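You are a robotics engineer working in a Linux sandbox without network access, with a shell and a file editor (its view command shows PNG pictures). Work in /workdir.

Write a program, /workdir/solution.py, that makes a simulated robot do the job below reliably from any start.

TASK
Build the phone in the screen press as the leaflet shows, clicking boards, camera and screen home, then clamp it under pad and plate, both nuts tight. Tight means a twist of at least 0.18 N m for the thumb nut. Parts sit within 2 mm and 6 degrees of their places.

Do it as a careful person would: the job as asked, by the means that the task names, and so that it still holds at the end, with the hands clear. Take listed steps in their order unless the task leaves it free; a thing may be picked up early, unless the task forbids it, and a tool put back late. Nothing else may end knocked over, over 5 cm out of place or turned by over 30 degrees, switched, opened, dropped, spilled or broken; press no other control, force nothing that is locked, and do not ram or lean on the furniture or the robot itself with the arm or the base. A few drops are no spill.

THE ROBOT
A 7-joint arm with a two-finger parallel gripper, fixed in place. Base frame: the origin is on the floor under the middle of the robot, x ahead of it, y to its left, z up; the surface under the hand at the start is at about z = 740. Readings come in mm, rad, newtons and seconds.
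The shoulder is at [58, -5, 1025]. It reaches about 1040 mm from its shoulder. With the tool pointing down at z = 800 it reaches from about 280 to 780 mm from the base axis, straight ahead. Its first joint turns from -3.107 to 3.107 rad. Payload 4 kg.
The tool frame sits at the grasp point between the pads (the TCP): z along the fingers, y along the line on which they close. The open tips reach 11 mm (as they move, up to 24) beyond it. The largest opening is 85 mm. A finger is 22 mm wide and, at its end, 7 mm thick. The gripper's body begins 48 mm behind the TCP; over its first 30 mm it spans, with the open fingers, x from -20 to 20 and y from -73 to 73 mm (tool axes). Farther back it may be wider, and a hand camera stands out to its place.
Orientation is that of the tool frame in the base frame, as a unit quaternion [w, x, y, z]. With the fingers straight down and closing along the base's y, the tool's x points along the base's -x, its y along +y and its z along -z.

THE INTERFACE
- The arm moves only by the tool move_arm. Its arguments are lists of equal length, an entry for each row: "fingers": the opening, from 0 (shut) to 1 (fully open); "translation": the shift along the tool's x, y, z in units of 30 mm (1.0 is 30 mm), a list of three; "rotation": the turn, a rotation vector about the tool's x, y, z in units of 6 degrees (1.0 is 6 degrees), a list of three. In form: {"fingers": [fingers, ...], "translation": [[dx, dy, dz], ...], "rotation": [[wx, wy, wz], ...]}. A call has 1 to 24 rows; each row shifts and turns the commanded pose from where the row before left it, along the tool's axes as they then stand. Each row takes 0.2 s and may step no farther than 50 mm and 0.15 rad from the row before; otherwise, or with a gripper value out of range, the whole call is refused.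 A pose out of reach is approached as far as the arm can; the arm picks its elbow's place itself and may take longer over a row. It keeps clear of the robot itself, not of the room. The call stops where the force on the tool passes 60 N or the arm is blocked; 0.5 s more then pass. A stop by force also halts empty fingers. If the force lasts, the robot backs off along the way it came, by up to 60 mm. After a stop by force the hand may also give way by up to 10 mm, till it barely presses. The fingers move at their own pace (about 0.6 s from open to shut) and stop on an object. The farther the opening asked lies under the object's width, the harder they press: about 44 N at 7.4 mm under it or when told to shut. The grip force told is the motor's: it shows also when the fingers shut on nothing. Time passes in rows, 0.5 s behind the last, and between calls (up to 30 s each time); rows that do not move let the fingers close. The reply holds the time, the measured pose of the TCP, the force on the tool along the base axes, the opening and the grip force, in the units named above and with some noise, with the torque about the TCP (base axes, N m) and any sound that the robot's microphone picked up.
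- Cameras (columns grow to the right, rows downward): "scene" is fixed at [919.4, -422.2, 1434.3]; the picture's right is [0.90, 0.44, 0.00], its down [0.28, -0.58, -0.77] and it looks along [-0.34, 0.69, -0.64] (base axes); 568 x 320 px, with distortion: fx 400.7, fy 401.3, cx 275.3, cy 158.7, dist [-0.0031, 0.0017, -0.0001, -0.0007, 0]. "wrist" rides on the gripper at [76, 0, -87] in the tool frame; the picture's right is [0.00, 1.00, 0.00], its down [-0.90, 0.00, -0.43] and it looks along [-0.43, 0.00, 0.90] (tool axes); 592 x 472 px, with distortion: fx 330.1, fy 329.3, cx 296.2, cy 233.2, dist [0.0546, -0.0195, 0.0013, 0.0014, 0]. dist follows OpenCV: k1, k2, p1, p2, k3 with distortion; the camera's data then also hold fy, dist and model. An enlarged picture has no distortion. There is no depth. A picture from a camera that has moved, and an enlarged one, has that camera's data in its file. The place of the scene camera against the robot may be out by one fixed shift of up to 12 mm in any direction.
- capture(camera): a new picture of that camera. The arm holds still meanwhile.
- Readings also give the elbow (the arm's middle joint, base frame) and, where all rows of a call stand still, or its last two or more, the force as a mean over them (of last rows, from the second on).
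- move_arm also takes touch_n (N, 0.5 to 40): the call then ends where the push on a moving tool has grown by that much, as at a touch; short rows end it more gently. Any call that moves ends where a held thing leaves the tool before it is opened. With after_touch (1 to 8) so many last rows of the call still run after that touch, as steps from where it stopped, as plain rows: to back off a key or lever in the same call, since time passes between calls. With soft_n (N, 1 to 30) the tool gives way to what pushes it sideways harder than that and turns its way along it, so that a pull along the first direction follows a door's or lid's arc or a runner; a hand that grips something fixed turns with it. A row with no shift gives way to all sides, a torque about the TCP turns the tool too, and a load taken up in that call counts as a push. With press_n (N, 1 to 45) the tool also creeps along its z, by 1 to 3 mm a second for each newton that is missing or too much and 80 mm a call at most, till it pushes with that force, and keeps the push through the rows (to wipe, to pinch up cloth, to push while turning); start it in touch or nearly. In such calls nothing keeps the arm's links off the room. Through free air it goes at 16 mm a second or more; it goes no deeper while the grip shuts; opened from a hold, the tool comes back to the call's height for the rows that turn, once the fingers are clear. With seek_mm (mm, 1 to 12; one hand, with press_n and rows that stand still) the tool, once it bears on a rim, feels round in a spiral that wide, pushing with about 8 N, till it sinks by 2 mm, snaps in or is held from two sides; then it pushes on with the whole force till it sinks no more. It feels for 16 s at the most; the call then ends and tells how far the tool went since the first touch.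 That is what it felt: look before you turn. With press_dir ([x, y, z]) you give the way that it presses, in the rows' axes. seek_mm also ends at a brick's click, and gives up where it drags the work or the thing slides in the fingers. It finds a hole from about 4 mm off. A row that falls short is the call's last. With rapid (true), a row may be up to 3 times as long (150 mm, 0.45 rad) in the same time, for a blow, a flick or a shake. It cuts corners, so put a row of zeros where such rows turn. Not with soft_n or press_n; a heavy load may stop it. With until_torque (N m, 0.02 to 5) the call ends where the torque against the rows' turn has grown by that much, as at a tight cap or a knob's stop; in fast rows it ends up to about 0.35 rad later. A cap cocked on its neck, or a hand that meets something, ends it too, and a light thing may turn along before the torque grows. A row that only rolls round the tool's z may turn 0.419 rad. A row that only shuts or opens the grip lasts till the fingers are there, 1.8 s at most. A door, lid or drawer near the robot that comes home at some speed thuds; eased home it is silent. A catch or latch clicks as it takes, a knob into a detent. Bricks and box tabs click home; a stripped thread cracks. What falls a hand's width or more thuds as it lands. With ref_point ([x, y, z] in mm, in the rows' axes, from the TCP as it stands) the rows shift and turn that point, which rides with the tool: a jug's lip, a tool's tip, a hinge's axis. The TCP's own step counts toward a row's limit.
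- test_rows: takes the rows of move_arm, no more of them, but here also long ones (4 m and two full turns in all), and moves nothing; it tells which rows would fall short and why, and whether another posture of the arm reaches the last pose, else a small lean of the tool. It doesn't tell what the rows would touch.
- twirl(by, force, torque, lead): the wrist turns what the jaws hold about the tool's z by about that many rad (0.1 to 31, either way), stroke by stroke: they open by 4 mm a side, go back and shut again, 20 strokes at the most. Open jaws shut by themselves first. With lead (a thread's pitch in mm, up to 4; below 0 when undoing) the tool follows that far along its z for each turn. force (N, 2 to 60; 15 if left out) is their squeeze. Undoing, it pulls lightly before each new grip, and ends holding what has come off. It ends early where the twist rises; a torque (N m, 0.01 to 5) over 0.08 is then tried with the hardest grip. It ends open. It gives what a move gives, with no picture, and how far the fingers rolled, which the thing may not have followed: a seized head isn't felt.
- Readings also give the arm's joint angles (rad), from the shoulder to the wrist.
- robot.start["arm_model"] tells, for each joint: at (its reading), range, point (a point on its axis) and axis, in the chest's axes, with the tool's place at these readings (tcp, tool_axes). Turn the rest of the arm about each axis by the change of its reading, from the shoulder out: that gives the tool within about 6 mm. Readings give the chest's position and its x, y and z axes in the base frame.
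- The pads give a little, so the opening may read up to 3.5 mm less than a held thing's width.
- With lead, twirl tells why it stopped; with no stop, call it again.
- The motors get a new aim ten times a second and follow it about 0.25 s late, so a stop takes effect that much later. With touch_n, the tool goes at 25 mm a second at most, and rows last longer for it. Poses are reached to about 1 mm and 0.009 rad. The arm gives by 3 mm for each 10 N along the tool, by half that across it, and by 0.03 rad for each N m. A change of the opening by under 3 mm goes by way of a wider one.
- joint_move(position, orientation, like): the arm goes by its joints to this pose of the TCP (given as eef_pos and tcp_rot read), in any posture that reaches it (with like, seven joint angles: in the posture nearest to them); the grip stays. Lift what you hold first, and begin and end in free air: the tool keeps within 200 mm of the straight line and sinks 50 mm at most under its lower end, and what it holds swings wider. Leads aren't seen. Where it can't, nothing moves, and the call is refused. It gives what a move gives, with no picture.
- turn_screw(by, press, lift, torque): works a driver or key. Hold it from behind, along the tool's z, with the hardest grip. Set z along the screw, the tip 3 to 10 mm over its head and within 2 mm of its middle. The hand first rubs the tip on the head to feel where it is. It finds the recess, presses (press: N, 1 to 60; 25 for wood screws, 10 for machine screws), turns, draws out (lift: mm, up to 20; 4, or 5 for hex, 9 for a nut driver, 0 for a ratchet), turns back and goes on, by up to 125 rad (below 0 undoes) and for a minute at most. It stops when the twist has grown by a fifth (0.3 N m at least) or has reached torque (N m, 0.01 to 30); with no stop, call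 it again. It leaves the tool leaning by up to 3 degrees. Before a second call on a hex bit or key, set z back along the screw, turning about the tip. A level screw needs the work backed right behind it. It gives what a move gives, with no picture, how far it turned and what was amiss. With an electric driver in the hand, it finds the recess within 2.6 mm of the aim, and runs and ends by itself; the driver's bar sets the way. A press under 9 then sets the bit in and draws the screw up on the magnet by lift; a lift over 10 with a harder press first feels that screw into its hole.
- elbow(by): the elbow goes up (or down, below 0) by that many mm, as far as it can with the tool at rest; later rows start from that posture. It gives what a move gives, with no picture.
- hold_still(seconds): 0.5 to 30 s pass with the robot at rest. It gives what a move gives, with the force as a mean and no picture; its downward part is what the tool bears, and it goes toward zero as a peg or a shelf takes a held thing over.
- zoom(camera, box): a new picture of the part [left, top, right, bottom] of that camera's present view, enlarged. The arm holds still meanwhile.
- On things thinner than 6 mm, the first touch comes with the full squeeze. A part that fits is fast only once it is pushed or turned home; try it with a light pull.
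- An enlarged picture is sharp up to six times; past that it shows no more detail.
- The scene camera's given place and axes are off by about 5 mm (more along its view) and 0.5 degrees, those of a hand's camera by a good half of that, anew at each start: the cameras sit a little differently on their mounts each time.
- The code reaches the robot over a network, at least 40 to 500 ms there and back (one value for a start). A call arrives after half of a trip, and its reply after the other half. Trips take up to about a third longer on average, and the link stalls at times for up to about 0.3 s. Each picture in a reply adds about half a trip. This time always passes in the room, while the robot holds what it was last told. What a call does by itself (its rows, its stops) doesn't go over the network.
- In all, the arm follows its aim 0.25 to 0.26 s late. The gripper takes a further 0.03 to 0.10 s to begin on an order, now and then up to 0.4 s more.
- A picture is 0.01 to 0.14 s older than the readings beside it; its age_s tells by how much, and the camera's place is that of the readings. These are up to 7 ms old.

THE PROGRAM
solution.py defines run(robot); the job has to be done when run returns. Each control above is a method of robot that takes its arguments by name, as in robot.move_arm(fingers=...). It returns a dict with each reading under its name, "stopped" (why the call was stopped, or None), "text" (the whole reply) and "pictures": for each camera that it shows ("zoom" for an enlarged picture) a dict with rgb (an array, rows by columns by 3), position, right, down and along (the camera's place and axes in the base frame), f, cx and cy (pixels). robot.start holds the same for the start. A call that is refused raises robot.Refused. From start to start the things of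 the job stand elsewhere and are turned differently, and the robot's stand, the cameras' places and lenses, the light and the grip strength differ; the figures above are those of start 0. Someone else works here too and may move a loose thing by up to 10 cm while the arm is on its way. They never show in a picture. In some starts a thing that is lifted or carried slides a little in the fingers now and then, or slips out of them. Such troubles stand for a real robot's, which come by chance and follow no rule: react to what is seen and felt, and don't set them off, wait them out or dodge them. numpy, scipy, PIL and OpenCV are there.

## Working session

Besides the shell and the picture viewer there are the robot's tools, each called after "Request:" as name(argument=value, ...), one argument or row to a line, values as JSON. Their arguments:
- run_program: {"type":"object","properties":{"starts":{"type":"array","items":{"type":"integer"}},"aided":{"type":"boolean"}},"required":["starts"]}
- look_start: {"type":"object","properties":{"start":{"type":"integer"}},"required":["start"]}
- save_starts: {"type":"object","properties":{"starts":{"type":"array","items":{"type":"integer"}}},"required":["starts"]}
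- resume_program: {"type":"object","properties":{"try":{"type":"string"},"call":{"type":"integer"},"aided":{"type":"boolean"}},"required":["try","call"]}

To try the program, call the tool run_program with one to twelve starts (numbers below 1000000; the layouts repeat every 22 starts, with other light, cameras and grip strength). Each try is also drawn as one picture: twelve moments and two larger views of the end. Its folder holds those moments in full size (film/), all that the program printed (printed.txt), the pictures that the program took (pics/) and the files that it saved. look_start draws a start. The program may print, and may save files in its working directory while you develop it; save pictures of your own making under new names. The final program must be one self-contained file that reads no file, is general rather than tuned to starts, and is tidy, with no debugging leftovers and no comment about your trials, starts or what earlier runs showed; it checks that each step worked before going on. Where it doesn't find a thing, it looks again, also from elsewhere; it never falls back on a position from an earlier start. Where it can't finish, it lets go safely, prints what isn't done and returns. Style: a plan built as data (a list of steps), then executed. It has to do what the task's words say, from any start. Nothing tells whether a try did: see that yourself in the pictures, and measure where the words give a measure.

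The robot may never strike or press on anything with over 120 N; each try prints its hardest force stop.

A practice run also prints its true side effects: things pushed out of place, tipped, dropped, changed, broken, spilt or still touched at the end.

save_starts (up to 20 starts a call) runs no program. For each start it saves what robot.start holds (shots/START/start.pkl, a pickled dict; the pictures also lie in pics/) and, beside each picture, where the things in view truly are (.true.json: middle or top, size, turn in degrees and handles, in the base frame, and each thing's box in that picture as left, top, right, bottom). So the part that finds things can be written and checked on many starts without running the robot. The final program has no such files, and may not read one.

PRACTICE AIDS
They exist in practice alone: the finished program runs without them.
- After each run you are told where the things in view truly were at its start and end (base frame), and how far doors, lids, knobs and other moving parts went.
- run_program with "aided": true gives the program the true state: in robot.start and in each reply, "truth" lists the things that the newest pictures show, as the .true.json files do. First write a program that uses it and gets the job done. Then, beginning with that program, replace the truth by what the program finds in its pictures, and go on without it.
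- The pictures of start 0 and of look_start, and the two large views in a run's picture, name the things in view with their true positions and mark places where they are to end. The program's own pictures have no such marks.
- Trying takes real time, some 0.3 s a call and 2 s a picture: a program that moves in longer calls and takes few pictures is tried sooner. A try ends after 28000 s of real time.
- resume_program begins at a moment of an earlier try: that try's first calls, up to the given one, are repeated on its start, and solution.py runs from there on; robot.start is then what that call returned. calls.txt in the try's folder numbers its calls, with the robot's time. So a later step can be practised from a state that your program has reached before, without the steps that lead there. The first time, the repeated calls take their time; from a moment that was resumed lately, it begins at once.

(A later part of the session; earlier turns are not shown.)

Request:
run_program(
  starts=[154,155,156,157,158,159,160,161,162,163],
  aided=true,
)

```text
start 154: the program ran to its end; ended at 1938 s after 1342 calls; force stops 0; side effects: none; picture: runs/033_start154/film.png
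truly, at the start (base frame, mm): phone housing middle [537.0, 453.0, 749.0], turned -45.0 degrees; card reader middle [721.0, 7.0, 756.0], turned -45.0 degrees; loudspeaker middle [707.0, 99.0, 756.0], turned -45.0 degrees; vibration motor middle [742.0, 64.0, 756.0], turned -45.0 degrees; phone battery middle [438.0, 437.0, 758.0], turned 47.0 degrees; foam pad middle [902.0, 181.0, 749.0], turned 26.0 degrees; pressure plate middle [555.0, 180.0, 757.0], turned -45.0 degrees; main board middle [494.0, 354.0, 758.0], turned 127.0 degrees; charging board middle [651.0, 78.0, 756.0], turned -45.0 degrees; selfie camera middle [686.0, 42.0, 756.0], turned -45.0 degrees; new screen middle [475.0, 390.0, 753.0], turned -45.0 degrees; thumb nut middle [693.0, -53.0, 752.0], turned 141.0 degrees; thumb nut middle [672.0, 373.0, 754.0], turned -174.0 degrees
truly, at the end (base frame, mm): phone housing middle [647.0, 272.0, 769.0], turned -45.0 degrees; foam pad middle [647.0, 271.0, 780.0], turned -45.0 degrees; pressure plate middle [647.0, 272.0, 788.0], turned -45.0 degrees; new screen middle [647.0, 272.0, 773.0], turned -45.0 degrees; thumb nut middle [705.0, 214.0, 800.0], turned 9.0 degrees; thumb nut middle [589.0, 330.0, 800.0], turned 84.0 degrees; blue job board middle [619.0, 244.0, 746.0], turned -45.0 degrees; screen press middle [647.0, 272.0, 773.0], turned -45.0 degrees; screen leaflet middle [801.0, 499.0, 873.0], turned -42.0 degrees
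seat (card reader): the arm was stopped on its way: dropped on purpose
seat (card reader): the arm was stopped on its way: dropped on purpose
seat (speaker): the arm was stopped on its way: dropped on purpose
seat (pad): the arm was stopped on its way: dropped on purpose
seat (pad): the arm was stopped on its way: dropped on purpose
The phone is built and clamped.
t=1938 calls=1342 pics=220

start 155: the program ran to its end; ended at 1005 s after 742 calls; force stops 0; side effects: none; picture: runs/033_start155/film.png
truly, at the start (base frame, mm): phone housing middle [248.0, 372.0, 749.0], turned -119.0 degrees; card reader middle [651.0, 7.0, 756.0], turned -45.0 degrees; loudspeaker middle [636.0, 99.0, 756.0], turned -45.0 degrees; vibration motor middle [672.0, 64.0, 756.0], turned -45.0 degrees; phone battery middle [386.0, 383.0, 758.0], turned 82.0 degrees; foam pad middle [841.0, 84.0, 749.0], turned -72.0 degrees; pressure plate middle [484.0, 180.0, 757.0], turned -45.0 degrees; main board middle [366.0, 505.0, 748.0], turned 7.0 degrees; charging board middle [580.0, 78.0, 756.0], turned -45.0 degrees; selfie camera middle [615.0, 42.0, 756.0], turned -45.0 degrees; new screen middle [404.0, 390.0, 753.0], turned -45.0 degrees; thumb nut middle [523.0, 14.0, 748.0], turned 129.0 degrees; thumb nut middle [466.0, 76.0, 748.0], turned 127.0 degrees; blue job board middle [548.0, 244.0, 746.0], turned -45.0 degrees; screen press middle [576.0, 272.0, 773.0], turned -45.0 degrees
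truly, at the end (base frame, mm): phone housing middle [576.0, 272.0, 769.0], turned -45.0 degrees; card reader middle [651.0, 7.0, 756.0], turned -45.0 degrees; loudspeaker middle [637.0, 99.0, 756.0], turned -45.0 degrees; vibration motor middle [672.0, 64.0, 756.0], turned -45.0 degrees; phone battery middle [386.0, 383.0, 758.0], turned 82.0 degrees; foam pad middle [841.0, 84.0, 749.0], turned -72.0 degrees; pressure plate middle [484.0, 180.0, 757.0], turned -45.0 degrees; main board middle [600.0, 237.0, 771.0], turned -45.0 degrees; charging board middle [580.0, 78.0, 756.0], turned -45.0 degrees; selfie camera middle [627.0, 250.0, 771.0], turned 135.0 degrees; new screen middle [405.0, 390.0, 753.0], turned -45.0 degrees; thumb nut middle [523.0, 14.0, 748.0], turned 129.0 degrees; thumb nut middle [466.0, 76.0, 748.0], turned 127.0 degrees; blue job board middle [548.0, 244.0, 746.0], turned -45.0 degrees; screen press middle [576.0, 272.0, 773.0], turned -45.0 degrees; screen leaflet middle [795.0, 438.0, 873.0], turned -59.0 degrees
seat (housing): the arm was stopped on its way: dropped on purpose
seat (main board): the arm was stopped on its way: stopped in row 10: the held thing left the tool; the comman
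seat (main board): the arm was stopped on its way: stopped in row 10: the held thing left the tool; the comman
seat (camera): the arm was stopped on its way: dropped on purpose
seat (camera): the arm was stopped on its way: dropped on purpose
seat (camera): the camera does not click, so it may be the wrong way round
seat (camera): the camera is not in the fingers
seat (camera): the camera is not in the fingers
seat (camera): the fingers met something beside the camera
seat (camera): the camera is not in the fingers
seat (camera): the camera is not in the fingers
seat (camera): the camera is not in the fingers
seat (camera): the camera is not in the fingers
Not done: seat (camera), seat (card reader), seat (charging board), seat (motor), seat (speaker), seat (batter
t=1005 calls=742 pics=205

start 156: the program ran to its end; ended at 2465 s after 1625 calls; force stops 0; side effects: none; picture: runs/033_start156/film.png
truly, at the start (base frame, mm): phone housing middle [467.0, 453.0, 749.0], turned -45.0 degrees; card reader middle [651.0, 7.0, 756.0], turned -45.0 degrees; loudspeaker middle [636.0, 99.0, 756.0], turned -45.0 degrees; vibration motor middle [672.0, 64.0, 756.0], turned -45.0 degrees; phone battery middle [392.0, 468.0, 756.0], turned -115.0 degrees; foam pad middle [854.0, 124.0, 750.0], turned 1.0 degrees; pressure plate middle [484.0, 180.0, 757.0], turned -45.0 degrees; main board middle [447.0, 358.0, 758.0], turned -164.0 degrees; charging board middle [580.0, 78.0, 756.0], turned -45.0 degrees; selfie camera middle [615.0, 42.0, 756.0], turned -45.0 degrees; new screen middle [404.0, 390.0, 753.0], turned -45.0 degrees; thumb nut middle [598.0, 7.0, 754.0], turned -149.0 degrees; thumb nut middle [678.0, 320.0, 752.0], turned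 -14.0 degrees; blue job board middle [548.0, 244.0, 746.0], turned -45.0 degrees; screen press middle [576.0, 272.0, 773.0], turned -45.0 degrees
truly, at the end (base frame, mm): phone housing middle [575.0, 272.0, 769.0], turned -46.0 degrees; foam pad middle [573.0, 272.0, 780.0], turned -46.0 degrees; pressure plate middle [573.0, 272.0, 788.0], turned -46.0 degrees; new screen middle [575.0, 272.0, 773.0], turned -46.0 degrees; thumb nut middle [518.0, 331.0, 800.0], turned 39.0 degrees; thumb nut middle [631.0, 213.0, 800.0], turned -124.0 degrees; blue job board middle [548.0, 244.0, 746.0], turned -45.0 degrees; screen press middle [575.0, 272.0, 773.0], turned -46.0 degrees; screen leaflet middle [725.0, 508.0, 873.0], turned -45.0 degrees
seat (housing): the arm was stopped on its way: dropped on purpose
seat (housing): the arm was stopped on its way: dropped on purpose
seat (camera): the arm was stopped on its way: stopped in row 12: the held thing left the tool; the commanded 
seat (motor): the arm was stopped on its way: dropped on purpose
seat (motor): the arm was stopped on its way: dropped on purpose
seat (motor): the arm was stopped on its way: dropped on purpose
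seat (pad): the pad is not in its place
The phone is built and clamped.
t=2465 calls=1625 pics=258

start 157: the program ran to its end; ended at 2012 s after 1323 calls; force stops 0; side effects: none; picture: runs/033_start157/film.png
truly, at the start (base frame, mm): phone housing middle [467.0, 453.0, 749.0], turned -45.0 degrees; card reader middle [651.0, 7.0, 756.0], turned -45.0 degrees; loudspeaker middle [636.0, 99.0, 756.0], turned -45.0 degrees; vibration motor middle [672.0, 64.0, 756.0], turned -45.0 degrees; phone battery middle [407.0, 428.0, 758.0], turned 169.0 degrees; foam pad middle [747.0, 184.0, 750.0], turned 111.0 degrees; pressure plate middle [484.0, 180.0, 757.0], turned -45.0 degrees; main board middle [309.0, 270.0, 747.0], turned 163.0 degrees; charging board middle [580.0, 78.0, 756.0], turned -45.0 degrees; selfie camera middle [615.0, 42.0, 756.0], turned -45.0 degrees; new screen middle [404.0, 390.0, 753.0], turned -45.0 degrees; thumb nut middle [414.0, 128.0, 748.0], turned -112.0 degrees; thumb nut middle [612.0, -63.0, 748.0], turned -162.0 degrees
truly, at the end (base frame, mm): phone housing middle [574.0, 271.0, 769.0], turned -46.0 degrees; foam pad middle [575.0, 272.0, 780.0], turned 134.0 degrees; pressure plate middle [574.0, 272.0, 788.0], turned -46.0 degrees; new screen middle [574.0, 271.0, 773.0], turned -46.0 degrees; thumb nut middle [631.0, 213.0, 800.0], turned 116.0 degrees; thumb nut middle [518.0, 331.0, 800.0], turned 125.0 degrees; blue job board middle [547.0, 244.0, 746.0], turned -45.0 degrees; screen press middle [575.0, 272.0, 773.0], turned -46.0 degrees; screen leaflet middle [759.0, 475.0, 873.0], turned -59.0 degrees
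seat (housing): the arm was stopped on its way: dropped on purpose
seat (camera): the arm was stopped on its way: dropped on purpose
run down (nut 1): the arm was stopped on its way: dropped on purpose
The phone is built and clamped.
t=2012 calls=1323 pics=195

start 158: the program ran to its end; ended at 2165 s after 1428 calls; force stops 0; side effects: none; picture: runs/033_start158/film.png
truly, at the start (base frame, mm): phone housing middle [467.0, 523.0, 749.0], turned -45.0 degrees; card reader middle [651.0, 78.0, 756.0], turned -45.0 degrees; loudspeaker middle [636.0, 170.0, 756.0], turned -45.0 degrees; vibration motor middle [672.0, 134.0, 756.0], turned -45.0 degrees; phone battery middle [351.0, 329.0, 751.0], turned -15.0 degrees; foam pad middle [849.0, 203.0, 750.0], turned -123.0 degrees; pressure plate middle [484.0, 251.0, 757.0], turned -45.0 degrees; main board middle [210.0, 491.0, 743.0], turned -43.0 degrees; charging board middle [580.0, 148.0, 756.0], turned -45.0 degrees; selfie camera middle [615.0, 113.0, 756.0], turned -45.0 degrees; new screen middle [404.0, 461.0, 753.0], turned -45.0 degrees; thumb nut middle [651.0, 215.0, 754.0], turned -88.0 degrees; thumb nut middle [780.0, 293.0, 751.0], turned -167.0 degrees
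truly, at the end (base frame, mm): phone housing middle [578.0, 343.0, 769.0], turned -45.0 degrees; foam pad middle [577.0, 343.0, 780.0], turned 135.0 degrees; pressure plate middle [577.0, 342.0, 788.0], turned -45.0 degrees; new screen middle [578.0, 343.0, 773.0], turned -45.0 degrees; thumb nut middle [635.0, 285.0, 800.0], turned -104.0 degrees; thumb nut middle [520.0, 401.0, 800.0], turned 66.0 degrees; blue job board middle [549.0, 315.0, 746.0], turned -45.0 degrees; screen press middle [577.0, 343.0, 773.0], turned -45.0 degrees; screen leaflet middle [683.0, 577.0, 873.0], turned -39.0 degrees
seat (battery): the arm was stopped on its way: dropped on purpose
seat (pad): the arm was stopped on its way: dropped on purpose
run down (nut 1): the arm was stopped on its way: dropped on purpose
run down (nut 2): the arm was stopped on its way: dropped on purpose
run down (nut 2): the arm was stopped on its way: dropped on purpose
The phone is built and clamped.
t=2165 calls=1428 pics=226

start 159: the program ran to its end; ended at 3395 s after 1926 calls; force stops 0; side effects: none; picture: runs/033_start159/film.png
truly, at the start (base frame, mm): phone housing middle [254.0, 563.0, 746.0], turned 40.0 degrees; card reader middle [651.0, 149.0, 756.0], turned -45.0 degrees; loudspeaker middle [636.0, 240.0, 756.0], turned -45.0 degrees; vibration motor middle [672.0, 205.0, 756.0], turned -45.0 degrees; phone battery middle [425.0, 549.0, 758.0], turned -61.0 degrees; foam pad middle [813.0, 204.0, 749.0], turned -141.0 degrees; pressure plate middle [484.0, 322.0, 757.0], turned -45.0 degrees; main board middle [685.0, 309.0, 749.0], turned -53.0 degrees; charging board middle [580.0, 219.0, 756.0], turned -45.0 degrees; selfie camera middle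 [615.0, 184.0, 756.0], turned -45.0 degrees; new screen middle [404.0, 532.0, 753.0], turned -45.0 degrees; thumb nut middle [853.0, 345.0, 748.0], turned -103.0 degrees; thumb nut middle [717.0, 346.0, 754.0], turned 46.0 degrees; blue job board middle [548.0, 385.0, 746.0], turned -45.0 degrees; screen press middle [576.0, 414.0, 773.0], turned -45.0 degrees
truly, at the end (base frame, mm): phone housing middle [576.0, 415.0, 769.0], turned -46.0 degrees; foam pad middle [576.0, 415.0, 780.0], turned 134.0 degrees; pressure plate middle [576.0, 415.0, 788.0], turned -46.0 degrees; new screen middle [576.0, 415.0, 773.0], turned -46.0 degrees; thumb nut middle [633.0, 356.0, 800.0], turned 177.0 degrees; thumb nut middle [518.0, 473.0, 800.0], turned -87.0 degrees; blue job board middle [548.0, 386.0, 746.0], turned -45.0 degrees; screen press middle [576.0, 415.0, 773.0], turned -46.0 degrees; screen leaflet middle [711.0, 635.0, 873.0], turned -43.0 degrees
seat (housing): the arm was stopped on its way: dropped on purpose
seat (main board): the arm was stopped on its way: dropped on purpose
seat (main board): the arm was stopped on its way: dropped on purpose
seat (main board): the arm was stopped on its way: dropped on purpose
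seat (camera): the arm was stopped on its way: dropped on purpose
seat (camera): the arm was stopped on its way: stopped in row 24: the held thing left the tool; the commanded 
seat (camera): the camera does not come to lie in a way that suits
seat (motor): the arm was stopped on its way: stopped in row 14: the held thing left the tool; the commanded p
seat (speaker): there is no way to get at the speaker
seat (speaker): there is no way to get at the speaker
seat (pad): the pad is not in its place
The phone is built and clamped.
t=3395 calls=1926 pics=362

start 160: the program ran to its end; ended at 2489 s after 1546 calls; force stops 0; side effects: none; picture: runs/033_start160/film.png
truly, at the start (base frame, mm): phone housing middle [502.0, 559.0, 749.0], turned -45.0 degrees; card reader middle [686.0, 113.0, 756.0], turned -45.0 degrees; loudspeaker middle [672.0, 205.0, 756.0], turned -45.0 degrees; vibration motor middle [707.0, 170.0, 756.0], turned -45.0 degrees; phone battery middle [356.0, 349.0, 746.0], turned 109.0 degrees; foam pad middle [854.0, 256.0, 750.0], turned -137.0 degrees; pressure plate middle [520.0, 286.0, 757.0], turned -45.0 degrees; main board middle [490.0, 612.0, 754.0], turned -74.0 degrees; charging board middle [615.0, 184.0, 756.0], turned -45.0 degrees; selfie camera middle [651.0, 148.0, 756.0], turned -45.0 degrees; new screen middle [440.0, 496.0, 753.0], turned -45.0 degrees; thumb nut middle [709.0, 17.0, 752.0], turned -166.0 degrees; thumb nut middle [672.0, 455.0, 754.0], turned 1.0 degrees; blue job board middle [583.0, 350.0, 746.0], turned -45.0 degrees
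truly, at the end (base frame, mm): phone housing middle [612.0, 378.0, 769.0], turned -45.0 degrees; foam pad middle [611.0, 379.0, 780.0], turned 135.0 degrees; pressure plate middle [611.0, 378.0, 788.0], turned -45.0 degrees; new screen middle [612.0, 378.0, 773.0], turned -45.0 degrees; thumb nut middle [669.0, 320.0, 800.0], turned 6.0 degrees; thumb nut middle [554.0, 437.0, 800.0], turned -51.0 degrees; blue job board middle [583.0, 350.0, 746.0], turned -45.0 degrees; screen press middle [611.0, 378.0, 773.0], turned -45.0 degrees; screen leaflet middle [776.0, 551.0, 873.0], turned -45.0 degrees
seat (main board): the arm was stopped on its way: dropped on purpose
seat (main board): the arm was stopped on its way: dropped on purpose
seat (camera): the camera is not in the fingers
seat (charging board): the arm was stopped on its way: dropped on purpose
seat (speaker): the arm was stopped on its way: dropped on purpose
seat (speaker): the arm was stopped on its way: dropped on purpose
seat (pad): the arm was stopped on its way: stopped in row 14: the held thing left the tool; the commanded pos
The phone is built and clamped.
t=2489 calls=1546 pics=282

start 161: the program ran to its end; ended at 2503 s after 1590 calls; force stops 0; side effects: none; picture: runs/033_start161/film.png
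truly, at the start (base frame, mm): phone housing middle [396.0, 594.0, 749.0], turned -45.0 degrees; card reader middle [580.0, 148.0, 756.0], turned -45.0 degrees; loudspeaker middle [566.0, 240.0, 756.0], turned -45.0 degrees; vibration motor middle [601.0, 205.0, 756.0], turned -45.0 degrees; phone battery middle [374.0, 262.0, 746.0], turned 48.0 degrees; foam pad middle [562.0, 64.0, 744.0], turned 138.0 degrees; pressure plate middle [414.0, 322.0, 757.0], turned -45.0 degrees; main board middle [447.0, 580.0, 754.0], turned 22.0 degrees; charging board middle [509.0, 219.0, 756.0], turned -45.0 degrees; selfie camera middle [544.0, 184.0, 756.0], turned -45.0 degrees; new screen middle [334.0, 532.0, 753.0], turned -45.0 degrees; thumb nut middle [564.0, 494.0, 754.0], turned 113.0 degrees; thumb nut middle [707.0, 142.0, 748.0], turned -94.0 degrees; blue job board middle [477.0, 385.0, 746.0], turned -45.0 degrees; screen press middle [506.0, 414.0, 773.0], turned -45.0 degrees
truly, at the end (base frame, mm): phone housing middle [507.0, 414.0, 769.0], turned -45.0 degrees; foam pad middle [507.0, 413.0, 780.0], turned 134.0 degrees; pressure plate middle [506.0, 414.0, 788.0], turned -45.0 degrees; new screen middle [507.0, 414.0, 773.0], turned -45.0 degrees; thumb nut middle [448.0, 472.0, 800.0], turned -33.0 degrees; thumb nut middle [564.0, 356.0, 800.0], turned 137.0 degrees; blue job board middle [478.0, 386.0, 746.0], turned -45.0 degrees; screen press middle [506.0, 414.0, 773.0], turned -45.0 degrees; screen leaflet middle [673.0, 633.0, 873.0], turned -57.0 degrees
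seat (card reader): the arm was stopped on its way: dropped on purpose
seat (card reader): the arm was stopped on its way: dropped on purpose
seat (charging board): the arm was stopped on its way: dropped on purpose
seat (charging board): the arm was stopped on its way: dropped on purpose
seat (battery): the arm was stopped on its way: dropped on purpose
The phone is built and clamped.
t=2503 calls=1590 pics=293

start 162: the program ran to its end; ended at 2234 s after 1509 calls; force stops 0; side effects: none; picture: runs/033_start162/film.png
truly, at the start (base frame, mm): phone housing middle [248.0, 370.0, 743.0], turned -44.0 degrees; card reader middle [615.0, 113.0, 756.0], turned -45.0 degrees; loudspeaker middle [601.0, 205.0, 756.0], turned -45.0 degrees; vibration motor middle [636.0, 170.0, 756.0], turned -45.0 degrees; phone battery middle [273.0, 545.0, 749.0], turned -66.0 degrees; foam pad middle [697.0, 280.0, 750.0], turned 83.0 degrees; pressure plate middle [449.0, 286.0, 757.0], turned -45.0 degrees; main board middle [364.0, 420.0, 753.0], turned -59.0 degrees; charging board middle [544.0, 184.0, 756.0], turned -45.0 degrees; selfie camera middle [580.0, 148.0, 756.0], turned -45.0 degrees; new screen middle [370.0, 496.0, 753.0], turned -45.0 degrees; thumb nut middle [814.0, 306.0, 748.0], turned -99.0 degrees; thumb nut middle [481.0, 137.0, 748.0], turned -174.0 degrees
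truly, at the end (base frame, mm): phone housing middle [541.0, 379.0, 769.0], turned -46.0 degrees; foam pad middle [542.0, 378.0, 780.0], turned 135.0 degrees; pressure plate middle [542.0, 378.0, 788.0], turned -45.0 degrees; new screen middle [541.0, 379.0, 773.0], turned -46.0 degrees; thumb nut middle [484.0, 437.0, 800.0], turned 94.0 degrees; thumb nut middle [599.0, 320.0, 800.0], turned 19.0 degrees; blue job board middle [513.0, 350.0, 746.0], turned -45.0 degrees; screen press middle [541.0, 378.0, 773.0], turned -45.0 degrees; screen leaflet middle [704.0, 605.0, 873.0], turned -40.0 degrees
seat (housing): the arm was stopped on its way: dropped on purpose
seat (charging board): the arm was stopped on its way: dropped on purpose
seat (motor): the arm was stopped on its way: dropped on purpose
seat (pad): the arm was stopped on its way: dropped on purpose
seat (pad): the arm was stopped on its way: dropped on purpose
run down (nut 2): the nut 2 is no longer where it was seen
The phone is built and clamped.
t=2234 calls=1509 pics=276

start 163: the program ran to its end; ended at 13684 s after 4521 calls; force stops 0; side effects: none; picture: runs/033_start163/film.png
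truly, at the start (base frame, mm): phone housing middle [502.0, 417.0, 749.0], turned -45.0 degrees; card reader middle [686.0, -28.0, 756.0], turned -45.0 degrees; loudspeaker middle [672.0, 64.0, 756.0], turned -45.0 degrees; vibration motor middle [707.0, 28.0, 756.0], turned -45.0 degrees; phone battery middle [342.0, 392.0, 749.0], turned 8.0 degrees; foam pad middle [806.0, 120.0, 750.0], turned -45.0 degrees; pressure plate middle [520.0, 145.0, 757.0], turned -45.0 degrees; main board middle [481.0, 401.0, 753.0], turned 57.0 degrees; charging board middle [615.0, 42.0, 756.0], turned -45.0 degrees; selfie camera middle [651.0, 7.0, 756.0], turned -45.0 degrees; new screen middle [440.0, 355.0, 753.0], turned -45.0 degrees; thumb nut middle [871.0, 49.0, 751.0], turned 56.0 degrees; thumb nut middle [822.0, -56.0, 748.0], turned 166.0 degrees; blue job board middle [583.0, 209.0, 746.0], turned -45.0 degrees; screen press middle [612.0, 237.0, 773.0], turned -45.0 degrees
truly, at the end (base frame, mm): phone housing middle [609.0, 237.0, 769.0], turned -46.0 degrees; foam pad middle [610.0, 238.0, 780.0], turned -46.0 degrees; pressure plate middle [609.0, 237.0, 788.0], turned -46.0 degrees; new screen middle [609.0, 237.0, 773.0], turned -46.0 degrees; thumb nut middle [667.0, 178.0, 800.0], turned -34.0 degrees; thumb nut middle [553.0, 296.0, 800.0], turned 49.0 degrees; blue job board middle [583.0, 209.0, 746.0], turned -45.0 degrees; screen press middle [610.0, 237.0, 773.0], turned -46.0 degrees; screen leaflet middle [829.0, 396.0, 873.0], turned -40.0 degrees
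seat (housing): the arm was stopped on its way: dropped on purpose
looking round: the main board is nowhere to be seen
seat (housing): the main board is nowhere to be seen
seat (housing): the main board is nowhere to be seen
seat (housing): the main board is nowhere to be seen
seat (housing): the fingers felt nothing where they were to push
seat (housing): the arm was stopped on its way: dropped on purpose
seat (main board): the arm was stopped on its way: dropped on purpose
seat (screen): the arm was stopped on its way: dropped on purpose
run down (nut 2): the arm was stopped on its way: dropped on purpose
The phone is built and clamped.
t=13684 calls=4521 pics=1784
```

```bash
cd /workdir && ls -la --time-style=full-iso runs/033_start163/film.png runs/033_start154/film.png && awk '/^== /{s=$0} { if (s ~ /\(camera\)/) print $0}' runs/033_start155/log.txt | cut -c1-170
```

```text
-rw-r--r-- 1 agent agent 1357136 1970-01-01 00:00:00.000000000 +0000 runs/033_start154/film.png
-rw-r--r-- 1 agent agent 1456985 1970-01-01 00:00:00.000000000 +0000 runs/033_start163/film.png
== seat (camera) t=323 calls=268 pics=77
  look camera q 0.92 err [ 0.5 -0.1 -0.2] yaw -0 tilt 1/0 
       level q 0.87 dz -0.32 tilt 1.13 err [ 0.4 -0.2 -0.5] yaw 0 tilt 0/0
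  pick camera q 0.88 moved [0.13 0.07 0.  ] skew 0.0 slant 0.0 cost 1.87
   closed 16.4 27.1 [ 0.44 -0.   -0.7 ] [-0.3  -0.11  0.22]
    ! let go in row 5 of 15 z 83
seat (camera): the arm was stopped on its way: dropped on purpose
  look camera q 0.01 err [23.4 57.5 -3.1] yaw -9 tilt 55/0 
  look camera q 0.01 err [24.2 58.4 -5.1] yaw -84 tilt 34/0 
  comb camera [(0.68, array([614.,  41., 753.])), (0.35, array([615.,  41., 753.])), (0.24, array([614.,  41., 753.])), (0.22, array([614.,  53., 770.]))]
  look camera q 0.9 err [ 0.7 -0.6 -0.4] yaw -0 tilt 1/0 
       level q 0.89 dz -0.1 tilt 1.17 err [ 0.7 -0.6 -0.5] yaw -0 tilt 0/0
  review press q 0.76 [ 0.29 -0.19  0.   -0.   -0.   -0.01]
== seat (camera) t=389 calls=303 pics=90
  look camera q 0.89 err [ 0.6 -0.5 -0.4] yaw -0 tilt 1/0 
       level q 0.87 dz -0.11 tilt 1.27 err [ 0.6 -0.6 -0.5] yaw 0 tilt 0/0
  pick camera q 0.87 moved [-0.28 -0.23  0.  ] skew 0.0 slant 0.0 cost 1.87
   closed 16.3 27.9 [-0.52  0.    0.2 ] [-0.18  0.08  0.24]
    ! let go in row 13 of 15 z 57
seat (camera): the arm was stopped on its way: dropped on purpose
  look camera q 0.55 err [ 0.9 -0.2  0.1] yaw -2 tilt 32/90 sideside
  look camera q 0.49 err [4.2 3.1 2.1] yaw 6 tilt 10/90 sidesideside
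  comb camera [(0.26, array([625., 248., 773.])), (0.24, array([629., 252., 768.])), (0.22, array([627., 249., 770.])), (0.21, array([623., 244., 771.]))]
  look camera q 0.62 err [ 0.9 -0.5  0.1] yaw -1 tilt 35/90 sideside
  review press q 0.75 [-0.05  0.08 -0.   -0.   -0.    0.03]
== seat (camera) t=458 calls=338 pics=103
  look camera q 0.65 err [ 0.7 -0.4  0.7] yaw -1 tilt 35/90 sideside
  look camera q 0.64 err [ 0.7 -0.4  0.2] yaw -1 tilt 35/90 sideside
  aside camera to [142.  28.   6.] yaw 90.0 tilt 0.0
  pick camera q 0.87 moved [-0.35 -0.21 -0.  ] skew 0.0 slant 9.99 cost 3.5
   closed 5.1 40.8 [ 0.02  0.   -0.16] [ 0.08 -0.01  0.13]
  look camera q 0.76 err [ 0.4 -1.2 -0.7] yaw 0 tilt 2/90 sideside
       level q 0.68 dz 0.54 tilt 1.98 err [ 0.8 -1.4 -0.1] yaw 0 tilt 0/90
  look camera q 0.81 err [ 0.4 -1.2 -0.7] yaw 0 tilt 2/90 sideside
       level q 0.71 dz 0.6 tilt 2.11 err [ 0.8 -1.4 -0.1] yaw -0 tilt 0/90
  look camera q 0.82 err [ 0.4 -1.2 -0.3] yaw 0 tilt 2/90 sideside
       level q 0.79 dz 0.2 tilt 2.17 err [ 0.6 -1.3 -0.1] yaw 0 tilt 0/90
  aside camera to [170.  16.   6.] yaw 180.0 tilt 0.0
  pick camera q 0.77 moved [-0.06 -0.03 -0.  ] skew 0.0 slant 0.0 cost 0.0
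   closed 16.4 27.8 [-0.79  0.    0.29] [-0.03 -0.09  0.41]
  look camera q 0.71 err [ 0.  -0.7 -0.3] yaw -2 tilt 7/180 side
       level q 0.85 dz -0.23 tilt 6.67 err [-0.1 -0.7 -0.5] yaw -1 tilt 0/180
  look camera q 0.8 err [-0.  -0.7 -0.3] yaw -0 tilt 0/180 side
       level q 0.83 dz -0.17 tilt 0.16 err [-0.  -0.7 -0.5] yaw -0 tilt 0/180
  look camera q 0.87 err [-0.3 -0.9 -0.8] yaw -0 tilt 1/180 side
       level q 0.83 dz 0.33 tilt 1.27 err [-0.2 -0.8 -0.5] yaw -0 tilt 0/180
  aside camera to [202.  16.   6.] yaw 150.0 tilt 0.0
  pick camera q 0.89 moved [-0.22 -0.28  0.  ] skew 0.0 slant 0.0 cost 0.0
   closed 14.0 26.5 [ 0.17  0.   -0.43] [ 0.    0.09 -0.08]
  look camera q 0.84 err [-0.2 -0.2 -0.4] yaw -1 tilt 7/180 side
       level q 0.85 dz -0.15 tilt 6.68 err [-0.2 -0.1 -0.5] yaw 0 tilt 0/180
  look camera q 0.85 err [-0.2 -0.3 -0.3] yaw -1 tilt 7/180 side
       level q 0.8 dz -0.21 tilt 6.81 err [-0.2 -0.3 -0.5] yaw 0 tilt 0/180
  look camera q 0.86 err [-0.2 -0.2  0. ] yaw -0 tilt 7/180 side
       level q 0.81 dz -0.57 tilt 6.68 err [-0.3 -0.3 -0.5] yaw 0 tilt 0/180
  aside camera to [168.75  50.16  17.98] yaw -60.0 tilt 93.0
  pick camera q 0.97 moved [0.23 0.31 0.  ] skew 0.0 slant 50.0 cost 3.63
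   closed 14.0 25.6 [-0.49  0.   -0.37] [-0.01 -0.08  0.14]
  look camera q 0.92 err [ 0.5 -0.9 -0. ] yaw -0 tilt 0/0 
       level q 0.83 dz -0.48 tilt 0.46 err [ 0.4 -1.  -0.5] yaw 0 tilt 0/0
  look camera q 0.91 err [ 0.4 -0.5 -0.3] yaw -0 tilt 1/0 
       level q 0.88 dz -0.2 tilt 0.58 err [ 0.4 -0.6 -0.5] yaw -0 tilt 0/0
  pick camera q 0.92 moved [0.08 0.32 0.  ] skew 0.0 slant 0.0 cost 1.87
   closed 16.6 28.3 [-0.44  0.   -0.23] [ 0.34 -0.14 -0.13]
   gauge q 0.8 [-0.41  0.63  0.01  0.01  0.45 -1.29] err [-0.3 -1.  -0.2] yaw 2 tilt 0/0
   base housing q 0.66 [-0.18  0.18 -0.03] lack 1.4
   down [0.33 0.26 1.53] slack 2.0 [-0.6 -0.5  0.6]
   touch [-0.13 -0.25  0.24] [-0.29 -1.27  4.09] 1
   push [-0.04 -0.21  0.24] [-0.1  -0.61  7.37] 1
   touch [-0.03  0.65  0.24] [-0.61 -0.24  4.1 ] 1
   push [0.06 0.58 0.25] [ 0.1   0.26 16.98] 1
   touch [-0.19 -0.13  0.34] [1.37 0.44 2.85] 1
   push [-0.14 -0.12  0.05] [-3.71 -1.36 30.19] 1
seat (camera): the camera does not click, so it may be the wrong way round
  review press q 0.77 [-0.02  0.09  0.    0.   -0.    0.  ]
== seat (camera) t=788 calls=552 pics=138
  look camera q 0.83 err [ 0.6 -0.5 -0. ] yaw 0 tilt 2/0 
       level q 0.76 dz -0.52 tilt 2.07 err [ 0.5 -0.6 -0.5] yaw 0 tilt 0/0
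  look camera q 0.8 err [ 0.9 -0.5 -0.1] yaw 0 tilt 2/0 
       level q 0.77 dz -0.43 tilt 1.95 err [ 0.8 -0.6 -0.5] yaw 0 tilt 0/0
  aside camera to [146.  68.   6.] yaw 90.0 tilt 0.0
  pick camera q 0.78 moved [-0.12 -0.2  -0.  ] skew 0.0 slant 0.0 cost 1.87
   closed 10.5 0.1 [0.48 0.   1.58] [-0.26 -0.13  4.53]
seat (camera): the camera is not in the fingers
  look camera q 0.8 err [ 0.4 -0.6 -0.4] yaw -0 tilt 2/0 
       level q 0.84 dz -0.07 tilt 2.49 err [ 0.4 -0.7 -0.5] yaw 0 tilt 0/0
  review press q 0.56 [ 0.19 -0.32 -0.   -0.   -0.   -0.  ]
== seat (camera) t=814 calls=576 pics=147
  look camera q 0.82 err [ 0.4 -0.7 -0.5] yaw -0 tilt 2/0 
       level q 0.83 dz -0.05 tilt 2.24 err [ 0.4 -0.8 -0.5] yaw 0 tilt 0/0
  look camera q 0.81 err [ 0.3 -0.7 -0.8] yaw 0 tilt 3/0 
       level q 0.8 dz 0.32 tilt 3.25 err [ 0.6 -0.7 -0.5] yaw 0 tilt 0/0
  aside camera to [146.  68.   6.] yaw 90.0 tilt 0.0
  pick camera q 0.85 moved [-0.25 -0.04 -0.  ] skew 0.0 slant 0.0 cost 1.87
   closed 10.1 0.3 [0.05 0.   2.1 ] [0.43 0.16 2.49]
seat (camera): the camera is not in the fingers
  look camera q 0.83 err [-0.3 -0.2 -0.4] yaw -1 tilt 2/0 
       level q 0.82 dz -0.12 tilt 2.11 err [-0.3 -0.3 -0.5] yaw -0 tilt 0/0
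  review press q 0.76 [-0.14  0.37  0.   -0.   -0.    0.01]
== seat (camera) t=840 calls=601 pics=156
  look camera q 0.87 err [-0.3 -0.2 -0.2] yaw -1 tilt 2/0 
       level q 0.8 dz -0.34 tilt 2.0 err [-0.3 -0.2 -0.5] yaw -0 tilt 0/0
  look camera q 0.85 err [-0.1 -0.1  0.2] yaw -0 tilt 1/0 
       level q 0.78 dz -0.72 tilt 1.41 err [-0.3 -0.3 -0.5] yaw -0 tilt 0/0
  aside camera to [146.  68.   6.] yaw 90.0 tilt 0.0
  pick camera q 0.87 moved [-0.34  0.09 -0.  ] skew 0.0 slant 0.0 cost 1.87
seat (camera): the fingers met something beside the camera
  review press q 0.83 [-0.   -0.06 -0.   -0.   -0.    0.01]
== seat (camera) t=860 calls=619 pics=163
  look camera q 0.85 err [-0.4 -0.4 -0.6] yaw -1 tilt 3/0 
       level q 0.86 dz 0.05 tilt 2.99 err [-0.2 -0.4 -0.5] yaw -0 tilt 0/0
  look camera q 0.86 err [-0.3 -0.3 -0. ] yaw -1 tilt 1/0 
       level q 0.79 dz -0.47 tilt 1.33 err [-0.5 -0.4 -0.5] yaw -0 tilt 0/0
  aside camera to [146.  68.   6.] yaw 90.0 tilt 0.0
  pick camera q 0.82 moved [-0.1  -0.03 -0.  ] skew 0.0 slant 0.0 cost 1.87
   closed 10.5 0.1 [-1.21  0.    1.79] [-0.1   0.16  4.44]
seat (camera): the camera is not in the fingers
  look camera q 0.9 err [ 0.3 -0.1 -0.1] yaw -0 tilt 3/0 
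       level q 0.83 dz -0.42 tilt 3.19 err [ 0.2 -0.3 -0.5] yaw -0 tilt 0/0
  review press q 0.71 [ 0.27 -0.08  0.   -0.   -0.   -0.  ]
== seat (camera) t=885 calls=643 pics=172
  look camera q 0.9 err [ 0.1 -0.2 -0.4] yaw -1 tilt 3/0 
       level q 0.83 dz -0.16 tilt 3.34 err [ 0.2 -0.2 -0.5] yaw 1 tilt 0/0
  look camera q 0.84 err [ 0.3 -0.1 -0.3] yaw -0 tilt 1/0 
       level q 0.83 dz -0.21 tilt 1.44 err [ 0.2 -0.1 -0.5] yaw 0 tilt 0/0
  drag camera [0. 8. 0.] (0, 5) 0
  look camera q 0.83 err [ 0.3 -0.8 -0.5] yaw -0 tilt 4/0 
       level q 0.81 dz -0.07 tilt 3.52 err [ 0.4 -0.9 -0.5] yaw 0 tilt 0/0
  look camera q 0.82 err [ 0.7 -0.8  0.1] yaw 1 tilt 3/0 
       level q 0.73 dz -0.62 tilt 2.99 err [ 0.7 -0.9 -0.5] yaw 1 tilt 0/0
  look camera q 0.8 err [ 0.6 -0.8 -0.3] yaw 1 tilt 3/0 
       level q 0.77 dz -0.26 tilt 3.46 err [ 0.7 -0.8 -0.5] yaw 0 tilt 0/0
  aside camera to [146.  68.   6.] yaw -90.0 tilt 0.0
  pick camera q 0.82 moved [-0.26  0.1   0.  ] skew 0.0 slant 0.0 cost 1.87
   closed 10.3 0.4 [-0.18 -0.    1.89] [-0.17  0.33  2.69]
seat (camera): the camera is not in the fingers
  look camera q 0.89 err [-0.1 -0.7 -0.4] yaw -1 tilt 3/0 
       level q 0.82 dz -0.13 tilt 3.17 err [-0.1 -0.8 -0.5] yaw -0 tilt 0/0
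  review press q 0.64 [-0.26  0.09  0.    0.    0.   -0.01]
== seat (camera) t=948 calls=691 pics=187
  look camera q 0.91 err [-0.4 -0.9 -0.3] yaw -1 tilt 3/0 
       level q 0.85 dz -0.23 tilt 3.42 err [-0.4 -1.  -0.5] yaw -0 tilt 0/0
  look camera q 0.9 err [-0.2 -0.9 -0.5] yaw -1 tilt 3/0 
       level q 0.87 dz -0.01 tilt 3.06 err [-0.1 -1.  -0.5] yaw -0 tilt 0/0
  aside camera to [146.  68.   6.] yaw 90.0 tilt 0.0
  pick camera q 0.88 moved [-0.02  0.19  0.  ] skew 0.0 slant 0.0 cost 1.87
   closed 10.3 0.4 [-0.77 -0.    1.8 ] [-0.01  0.23  1.77]
seat (camera): the camera is not in the fingers
  look camera q 0.9 err [ 0.3 -0.7 -0.1] yaw -0 tilt 2/0 
       level q 0.81 dz -0.44 tilt 1.72 err [ 0.2 -0.8 -0.5] yaw -0 tilt 0/0
  review press q 0.78 [-0.06  0.04  0.   -0.   -0.    0.01]
== seat (camera) t=974 calls=715 pics=196
  look camera q 0.86 err [ 0.4 -0.8 -0.1] yaw -1 tilt 2/0 
       level q 0.8 dz -0.41 tilt 1.8 err [ 0.2 -0.9 -0.5] yaw -0 tilt 0/0
  look camera q 0.89 err [ 0.2 -0.7 -0.4] yaw -0 tilt 2/0 
       level q 0.86 dz -0.15 tilt 2.05 err [ 0.3 -0.7 -0.5] yaw -0 tilt 0/0
  aside camera to [146.  68.   6.] yaw 90.0 tilt 0.0
  pick camera q 0.85 moved [-0.23 -0.09 -0.  ] skew 0.0 slant 0.0 cost 1.87
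   closed 10.7 0.4 [-1.04 -0.    1.87] [-0.31  0.4   2.6 ]
seat (camera): the camera is not in the fingers
  look camera q 0.88 err [-0.1 -0.6 -0.3] yaw -1 tilt 2/0 
       level q 0.85 dz -0.19 tilt 1.69 err [-0.1 -0.7 -0.5] yaw -0 tilt 0/0
  review press q 0.77 [ 0.23  0.09 -0.    0.   -0.    0.  ]
Not done: seat (camera), seat (card reader), seat (charging board), seat (motor), seat (speaker), seat (battery), seat (screen), seat (pad), seat (plate), run down (nut 1
t=1005 calls=742 pics=205
```

```bash
cd /workdir && grep -n "^== \|^seat\|^looking\|let go\|  aside\|  pick\|  drag" runs/033_start163/log.txt | cut -c1-150 | head -70; sed -n 1,200p runs/033_start163/log.txt | grep -n -A26 "let go in row" | head -40 | cut -c1-190
```

```text
1:== get bearings t=0 calls=0 pics=0
33:== seat (housing) t=125 calls=97 pics=40
38:  aside main board to [142.  20.   6.] yaw 180.0 tilt 0.0
39:  pick main board q 0.69 moved [-0.05 -0.08  0.  ] skew 0.0 slant 9.71 cost 0.0
41:    ! let go in row 12 of 25 z 84
42:seat (housing): the arm was stopped on its way: dropped on purpose
99:looking round: the main board is nowhere to be seen
101:== seat (housing) t=926 calls=344 pics=159
160:  drag main board [ 7.77 -7.78  0.  ] (0, 0) 0
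217:seat (housing): the main board is nowhere to be seen
219:== seat (housing) t=2658 calls=811 pics=387
278:  drag main board [-3.53  3.54  0.  ] (0, 0) 0
335:seat (housing): the main board is nowhere to be seen
337:== seat (housing) t=4427 calls=1278 pics=615
397:  drag main board [-28.97  29.01   0.  ] (0, 0) 0
454:seat (housing): the main board is nowhere to be seen
456:== seat (housing) t=6123 calls=1749 pics=845
517:  drag main board [-0. -5.  0.] (0, 0) 0
602:  aside screen to [178.  16.   6.] yaw 0.0 tilt 0.0
603:  pick screen q 0.61 moved [-0.48 -0.35 -0.  ] skew 0.0 slant 0.0 cost 0.0
666:  aside housing to [-206.   88.    6.] yaw 0.0 tilt 0.0
667:  pick housing q 0.74 moved [ 0.14 -0.22 -0.  ] skew 0.0 slant 0.0 cost 0.0
731:  aside housing to [-234.   76.    6.] yaw 0.0 tilt 0.0
732:  pick housing q 0.77 moved [ 0.12 -0.6  -0.  ] skew 0.0 slant 0.0 cost 0.0
795:  drag main board [ 5. -0.  0.] (9, 0) 150
796:seat (housing): the fingers felt nothing where they were to push
798:== seat (housing) t=10961 calls=3094 pics=1484
858:  drag main board [20.   -0.02  0.  ] (9, 0) 120
867:  aside main board to [-134.   64.    6.] yaw 90.0 tilt 0.0
868:  pick main board q 0.61 moved [-0.26 -0.66  0.  ] skew 0.0 slant 0.0 cost 0.0
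870:    ! let go in row 10 of 15 z 82
871:seat (housing): the arm was stopped on its way: dropped on purpose
876:== seat (housing) t=11983 calls=3380 pics=1617
879:  pick housing q 0.79 moved [ 0.43 -0.11  0.  ] skew 0.0 slant 0.0 cost 0.0
888:== seat (main board) t=12030 calls=3419 pics=1624
895:  aside main board to [-144.16   77.25   25.73] yaw 60.0 tilt 93.0
896:  pick main board q 0.68 moved [ 0.11  0.33 -0.  ] skew 0.0 slant 50.0 cost 0
902:  pick main board q 0.55 moved [ 0.27 -0.14  0.  ] skew 0.0 slant 0.0 cost 0.0
904:    ! let go in row 5 of 18 z 84
905:seat (main board): the arm was stopped on its way: dropped on purpose
910:== seat (main board) t=12181 calls=3489 pics=1644
913:  pick main board q 0.53 moved [0.06 0.13 0.  ] skew 0.0 slant 0.0 cost 0.0
923:== seat (camera) t=12228 calls=3530 pics=1651
926:  pick camera q 0.83 moved [ 0.2  -0.24  0.  ] skew 0.0 slant 0.0 cost 1.87
936:== seat (card reader) t=12281 calls=3584 pics=1658
939:  pick card reader q 0.86 moved [-0.13 -0.23 -0.  ] skew 0.0 slant 0.0 cost 0.0
948:== seat (charging board) t=12326 calls=3625 pics=1665
951:  pick charging board q 0.79 moved [ 0.14 -0.02 -0.  ] skew 0.0 slant 0.0 cost 1.34
961:== seat (motor) t=12370 calls=3662 pics=1672
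964:  pick motor q 0.85 moved [ 0.03 -0.17  0.  ] skew 0.0 slant 0.0 cost 2.1
973:== seat (speaker) t=12417 calls=3706 pics=1679
976:  pick speaker q 0.83 moved [ 0.26 -0.59  0.  ] skew 0.0 slant 0.0 cost 1.59
985:== seat (battery) t=12456 calls=3743 pics=1686
988:  pick battery q 0.87 moved [-0.28 -0.12  0.  ] skew 0.0 slant 0.0 cost 1.8
997:== seat (screen) t=12506 calls=3786 pics=1693
1000:  pick screen q 0.75 moved [-0.57 -0.33 -0.  ] skew 0.0 slant 0.0 cost 0.0
1002:    ! let go in row 13 of 15 z 54
1003:seat (screen): the arm was stopped on its way: dropped on purpose
1007:== seat (screen) t=12545 calls=3813 pics=1702
1010:  pick screen q 0.45 moved [-0.23 -0.85 -0.  ] skew 0.0 slant 0.0 cost 0.0
1022:== seat (pad) t=12601 calls=3860 pics=1709
1025:  pick pad q 0.94 moved [-0.07 -0.09 -0.  ] skew 0.0 slant 15.0 cost 1.5
1033:== seat (plate) t=12642 calls=3897 pics=1716
1036:  pick plate q 0.7 moved [ 0.43 -0.74  0.  ] skew 0.0 slant 0.0 cost 0.0
1044:== run down (nut 1) t=12676 calls=3925 pics=1723
1054:  aside nut 1 to [158.  24.   6.] yaw -54.0 tilt 0.0
1055:  pick nut 1 q 0.7 moved [-0.21 -0.13  0.  ] skew 0.0 slant 12.0 cost 0.8
1063:  pick nut 1 q 0.51 moved [0.33 0.26 0.  ] skew 0.0 slant 0.0 cost 0.0
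1075:== run down (nut 2) t=12891 calls=4005 pics=1745
1078:  aside nut 2 to [158.97  22.32   7.92] yaw 108.0 tilt 14.0
41:    ! let go in row 12 of 25 z 84
42-seat (housing): the arm was stopped on its way: dropped on purpose
43-  look main board q 0.0 err [ 20.4 -51.6  -2. ] yaw -63 tilt 43/75 side
44-  look main board q 0.0 err [ 84.2 -78.9   1.4] yaw 2 tilt 55/75 side
45-  comb main board [(0.15, array([559., 304., 779.])), (0.1, array([558., 304., 775.])), (0.1, array([546., 294., 772.])), (0.09, array([537., 286., 748.]))]
46-  look main board q 0.25 err [-3.   1.6  0.5] yaw -8 tilt 60/75 
47-  look main board q 0.19 err [3.7 0.5 3.2] yaw -9 tilt 8/75 
48-  look main board q 0.0 err [-6.9  1.4 -9.4] yaw -7 tilt 26/75 side
49-  look main board q 0.0 err [-10.7   3.5 -16.3] yaw -9 tilt 20/75 side
50-  comb main board [(0.08, array([550., 303., 770.])), (0.08, array([550., 293., 759.])), (0.07, array([564., 303., 753.])), (0.07, array([551., 295., 770.]))]
51-  look main board q 0.0 err [-15.7  -0.8 -22.6] yaw 2 tilt 31/75 side
52-  look main board q 0.0 err [ -6.8   2.5 -17. ] yaw -22 tilt 49/75 side
53-  look main board q 0.12 err [1.2 6.5 1.7] yaw 12 tilt 33/75 
54-  look main board q 0.2 err [-0.8 -0.9  0.1] yaw -1 tilt 49/75 
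55-  comb main board [(0.05, array([346., 168., 755.])), (0.04, array([622., 184., 775.])), (0.03, array([435.,  36., 735.])), (0.03, array([401., 107., 744.]))]
56-  look main board q 0.0 err [-212.7 -132.5  -29.2] yaw 29 tilt 26/75 side
57-  look main board q 0.0 err [  64.  -113.2  -12.5] yaw -42 tilt 1/75 side
58-  look main board q 0.0 err [-140.5 -271.   -30. ] yaw 89 tilt 37/75 side
59-  look main board q 0.0 err [-170.5 -183.4  -29.1] yaw 58 tilt 30/75 side
60-  comb main board [(0.09, array([770., 335., 738.])), (0.06, array([812., 284., 752.])), (0.06, array([805., 279., 774.])), (0.06, array([832., 263., 756.]))]
61-  look main board q 0.0 err [236.1 -29.1 -11.1] yaw -87 tilt 34/75 side
62-  look main board q 0.0 err [261.8 -35.5  -0.9] yaw -13 tilt 27/75 side
63-  look main board q 0.0 err [281.9 -15.6  14.5] yaw -38 tilt 53/75 side
64-  comb main board [(0.1, array([565., 299., 774.])), (0.09, array([524., 270., 749.])), (0.09, array([534., 283., 743.])), (0.08, array([564., 291., 777.]))]
65-  look main board q 0.22 err [-4.   2.1  1.6] yaw -10 tilt 58/75 
66-  look main board q 0.0 err [-35.3  -7.9   1.8] yaw -68 tilt 49/75 
67-  look main board q 0.14 err [-13.3  -2.3 -12.2] yaw -72 tilt 34/75 
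```

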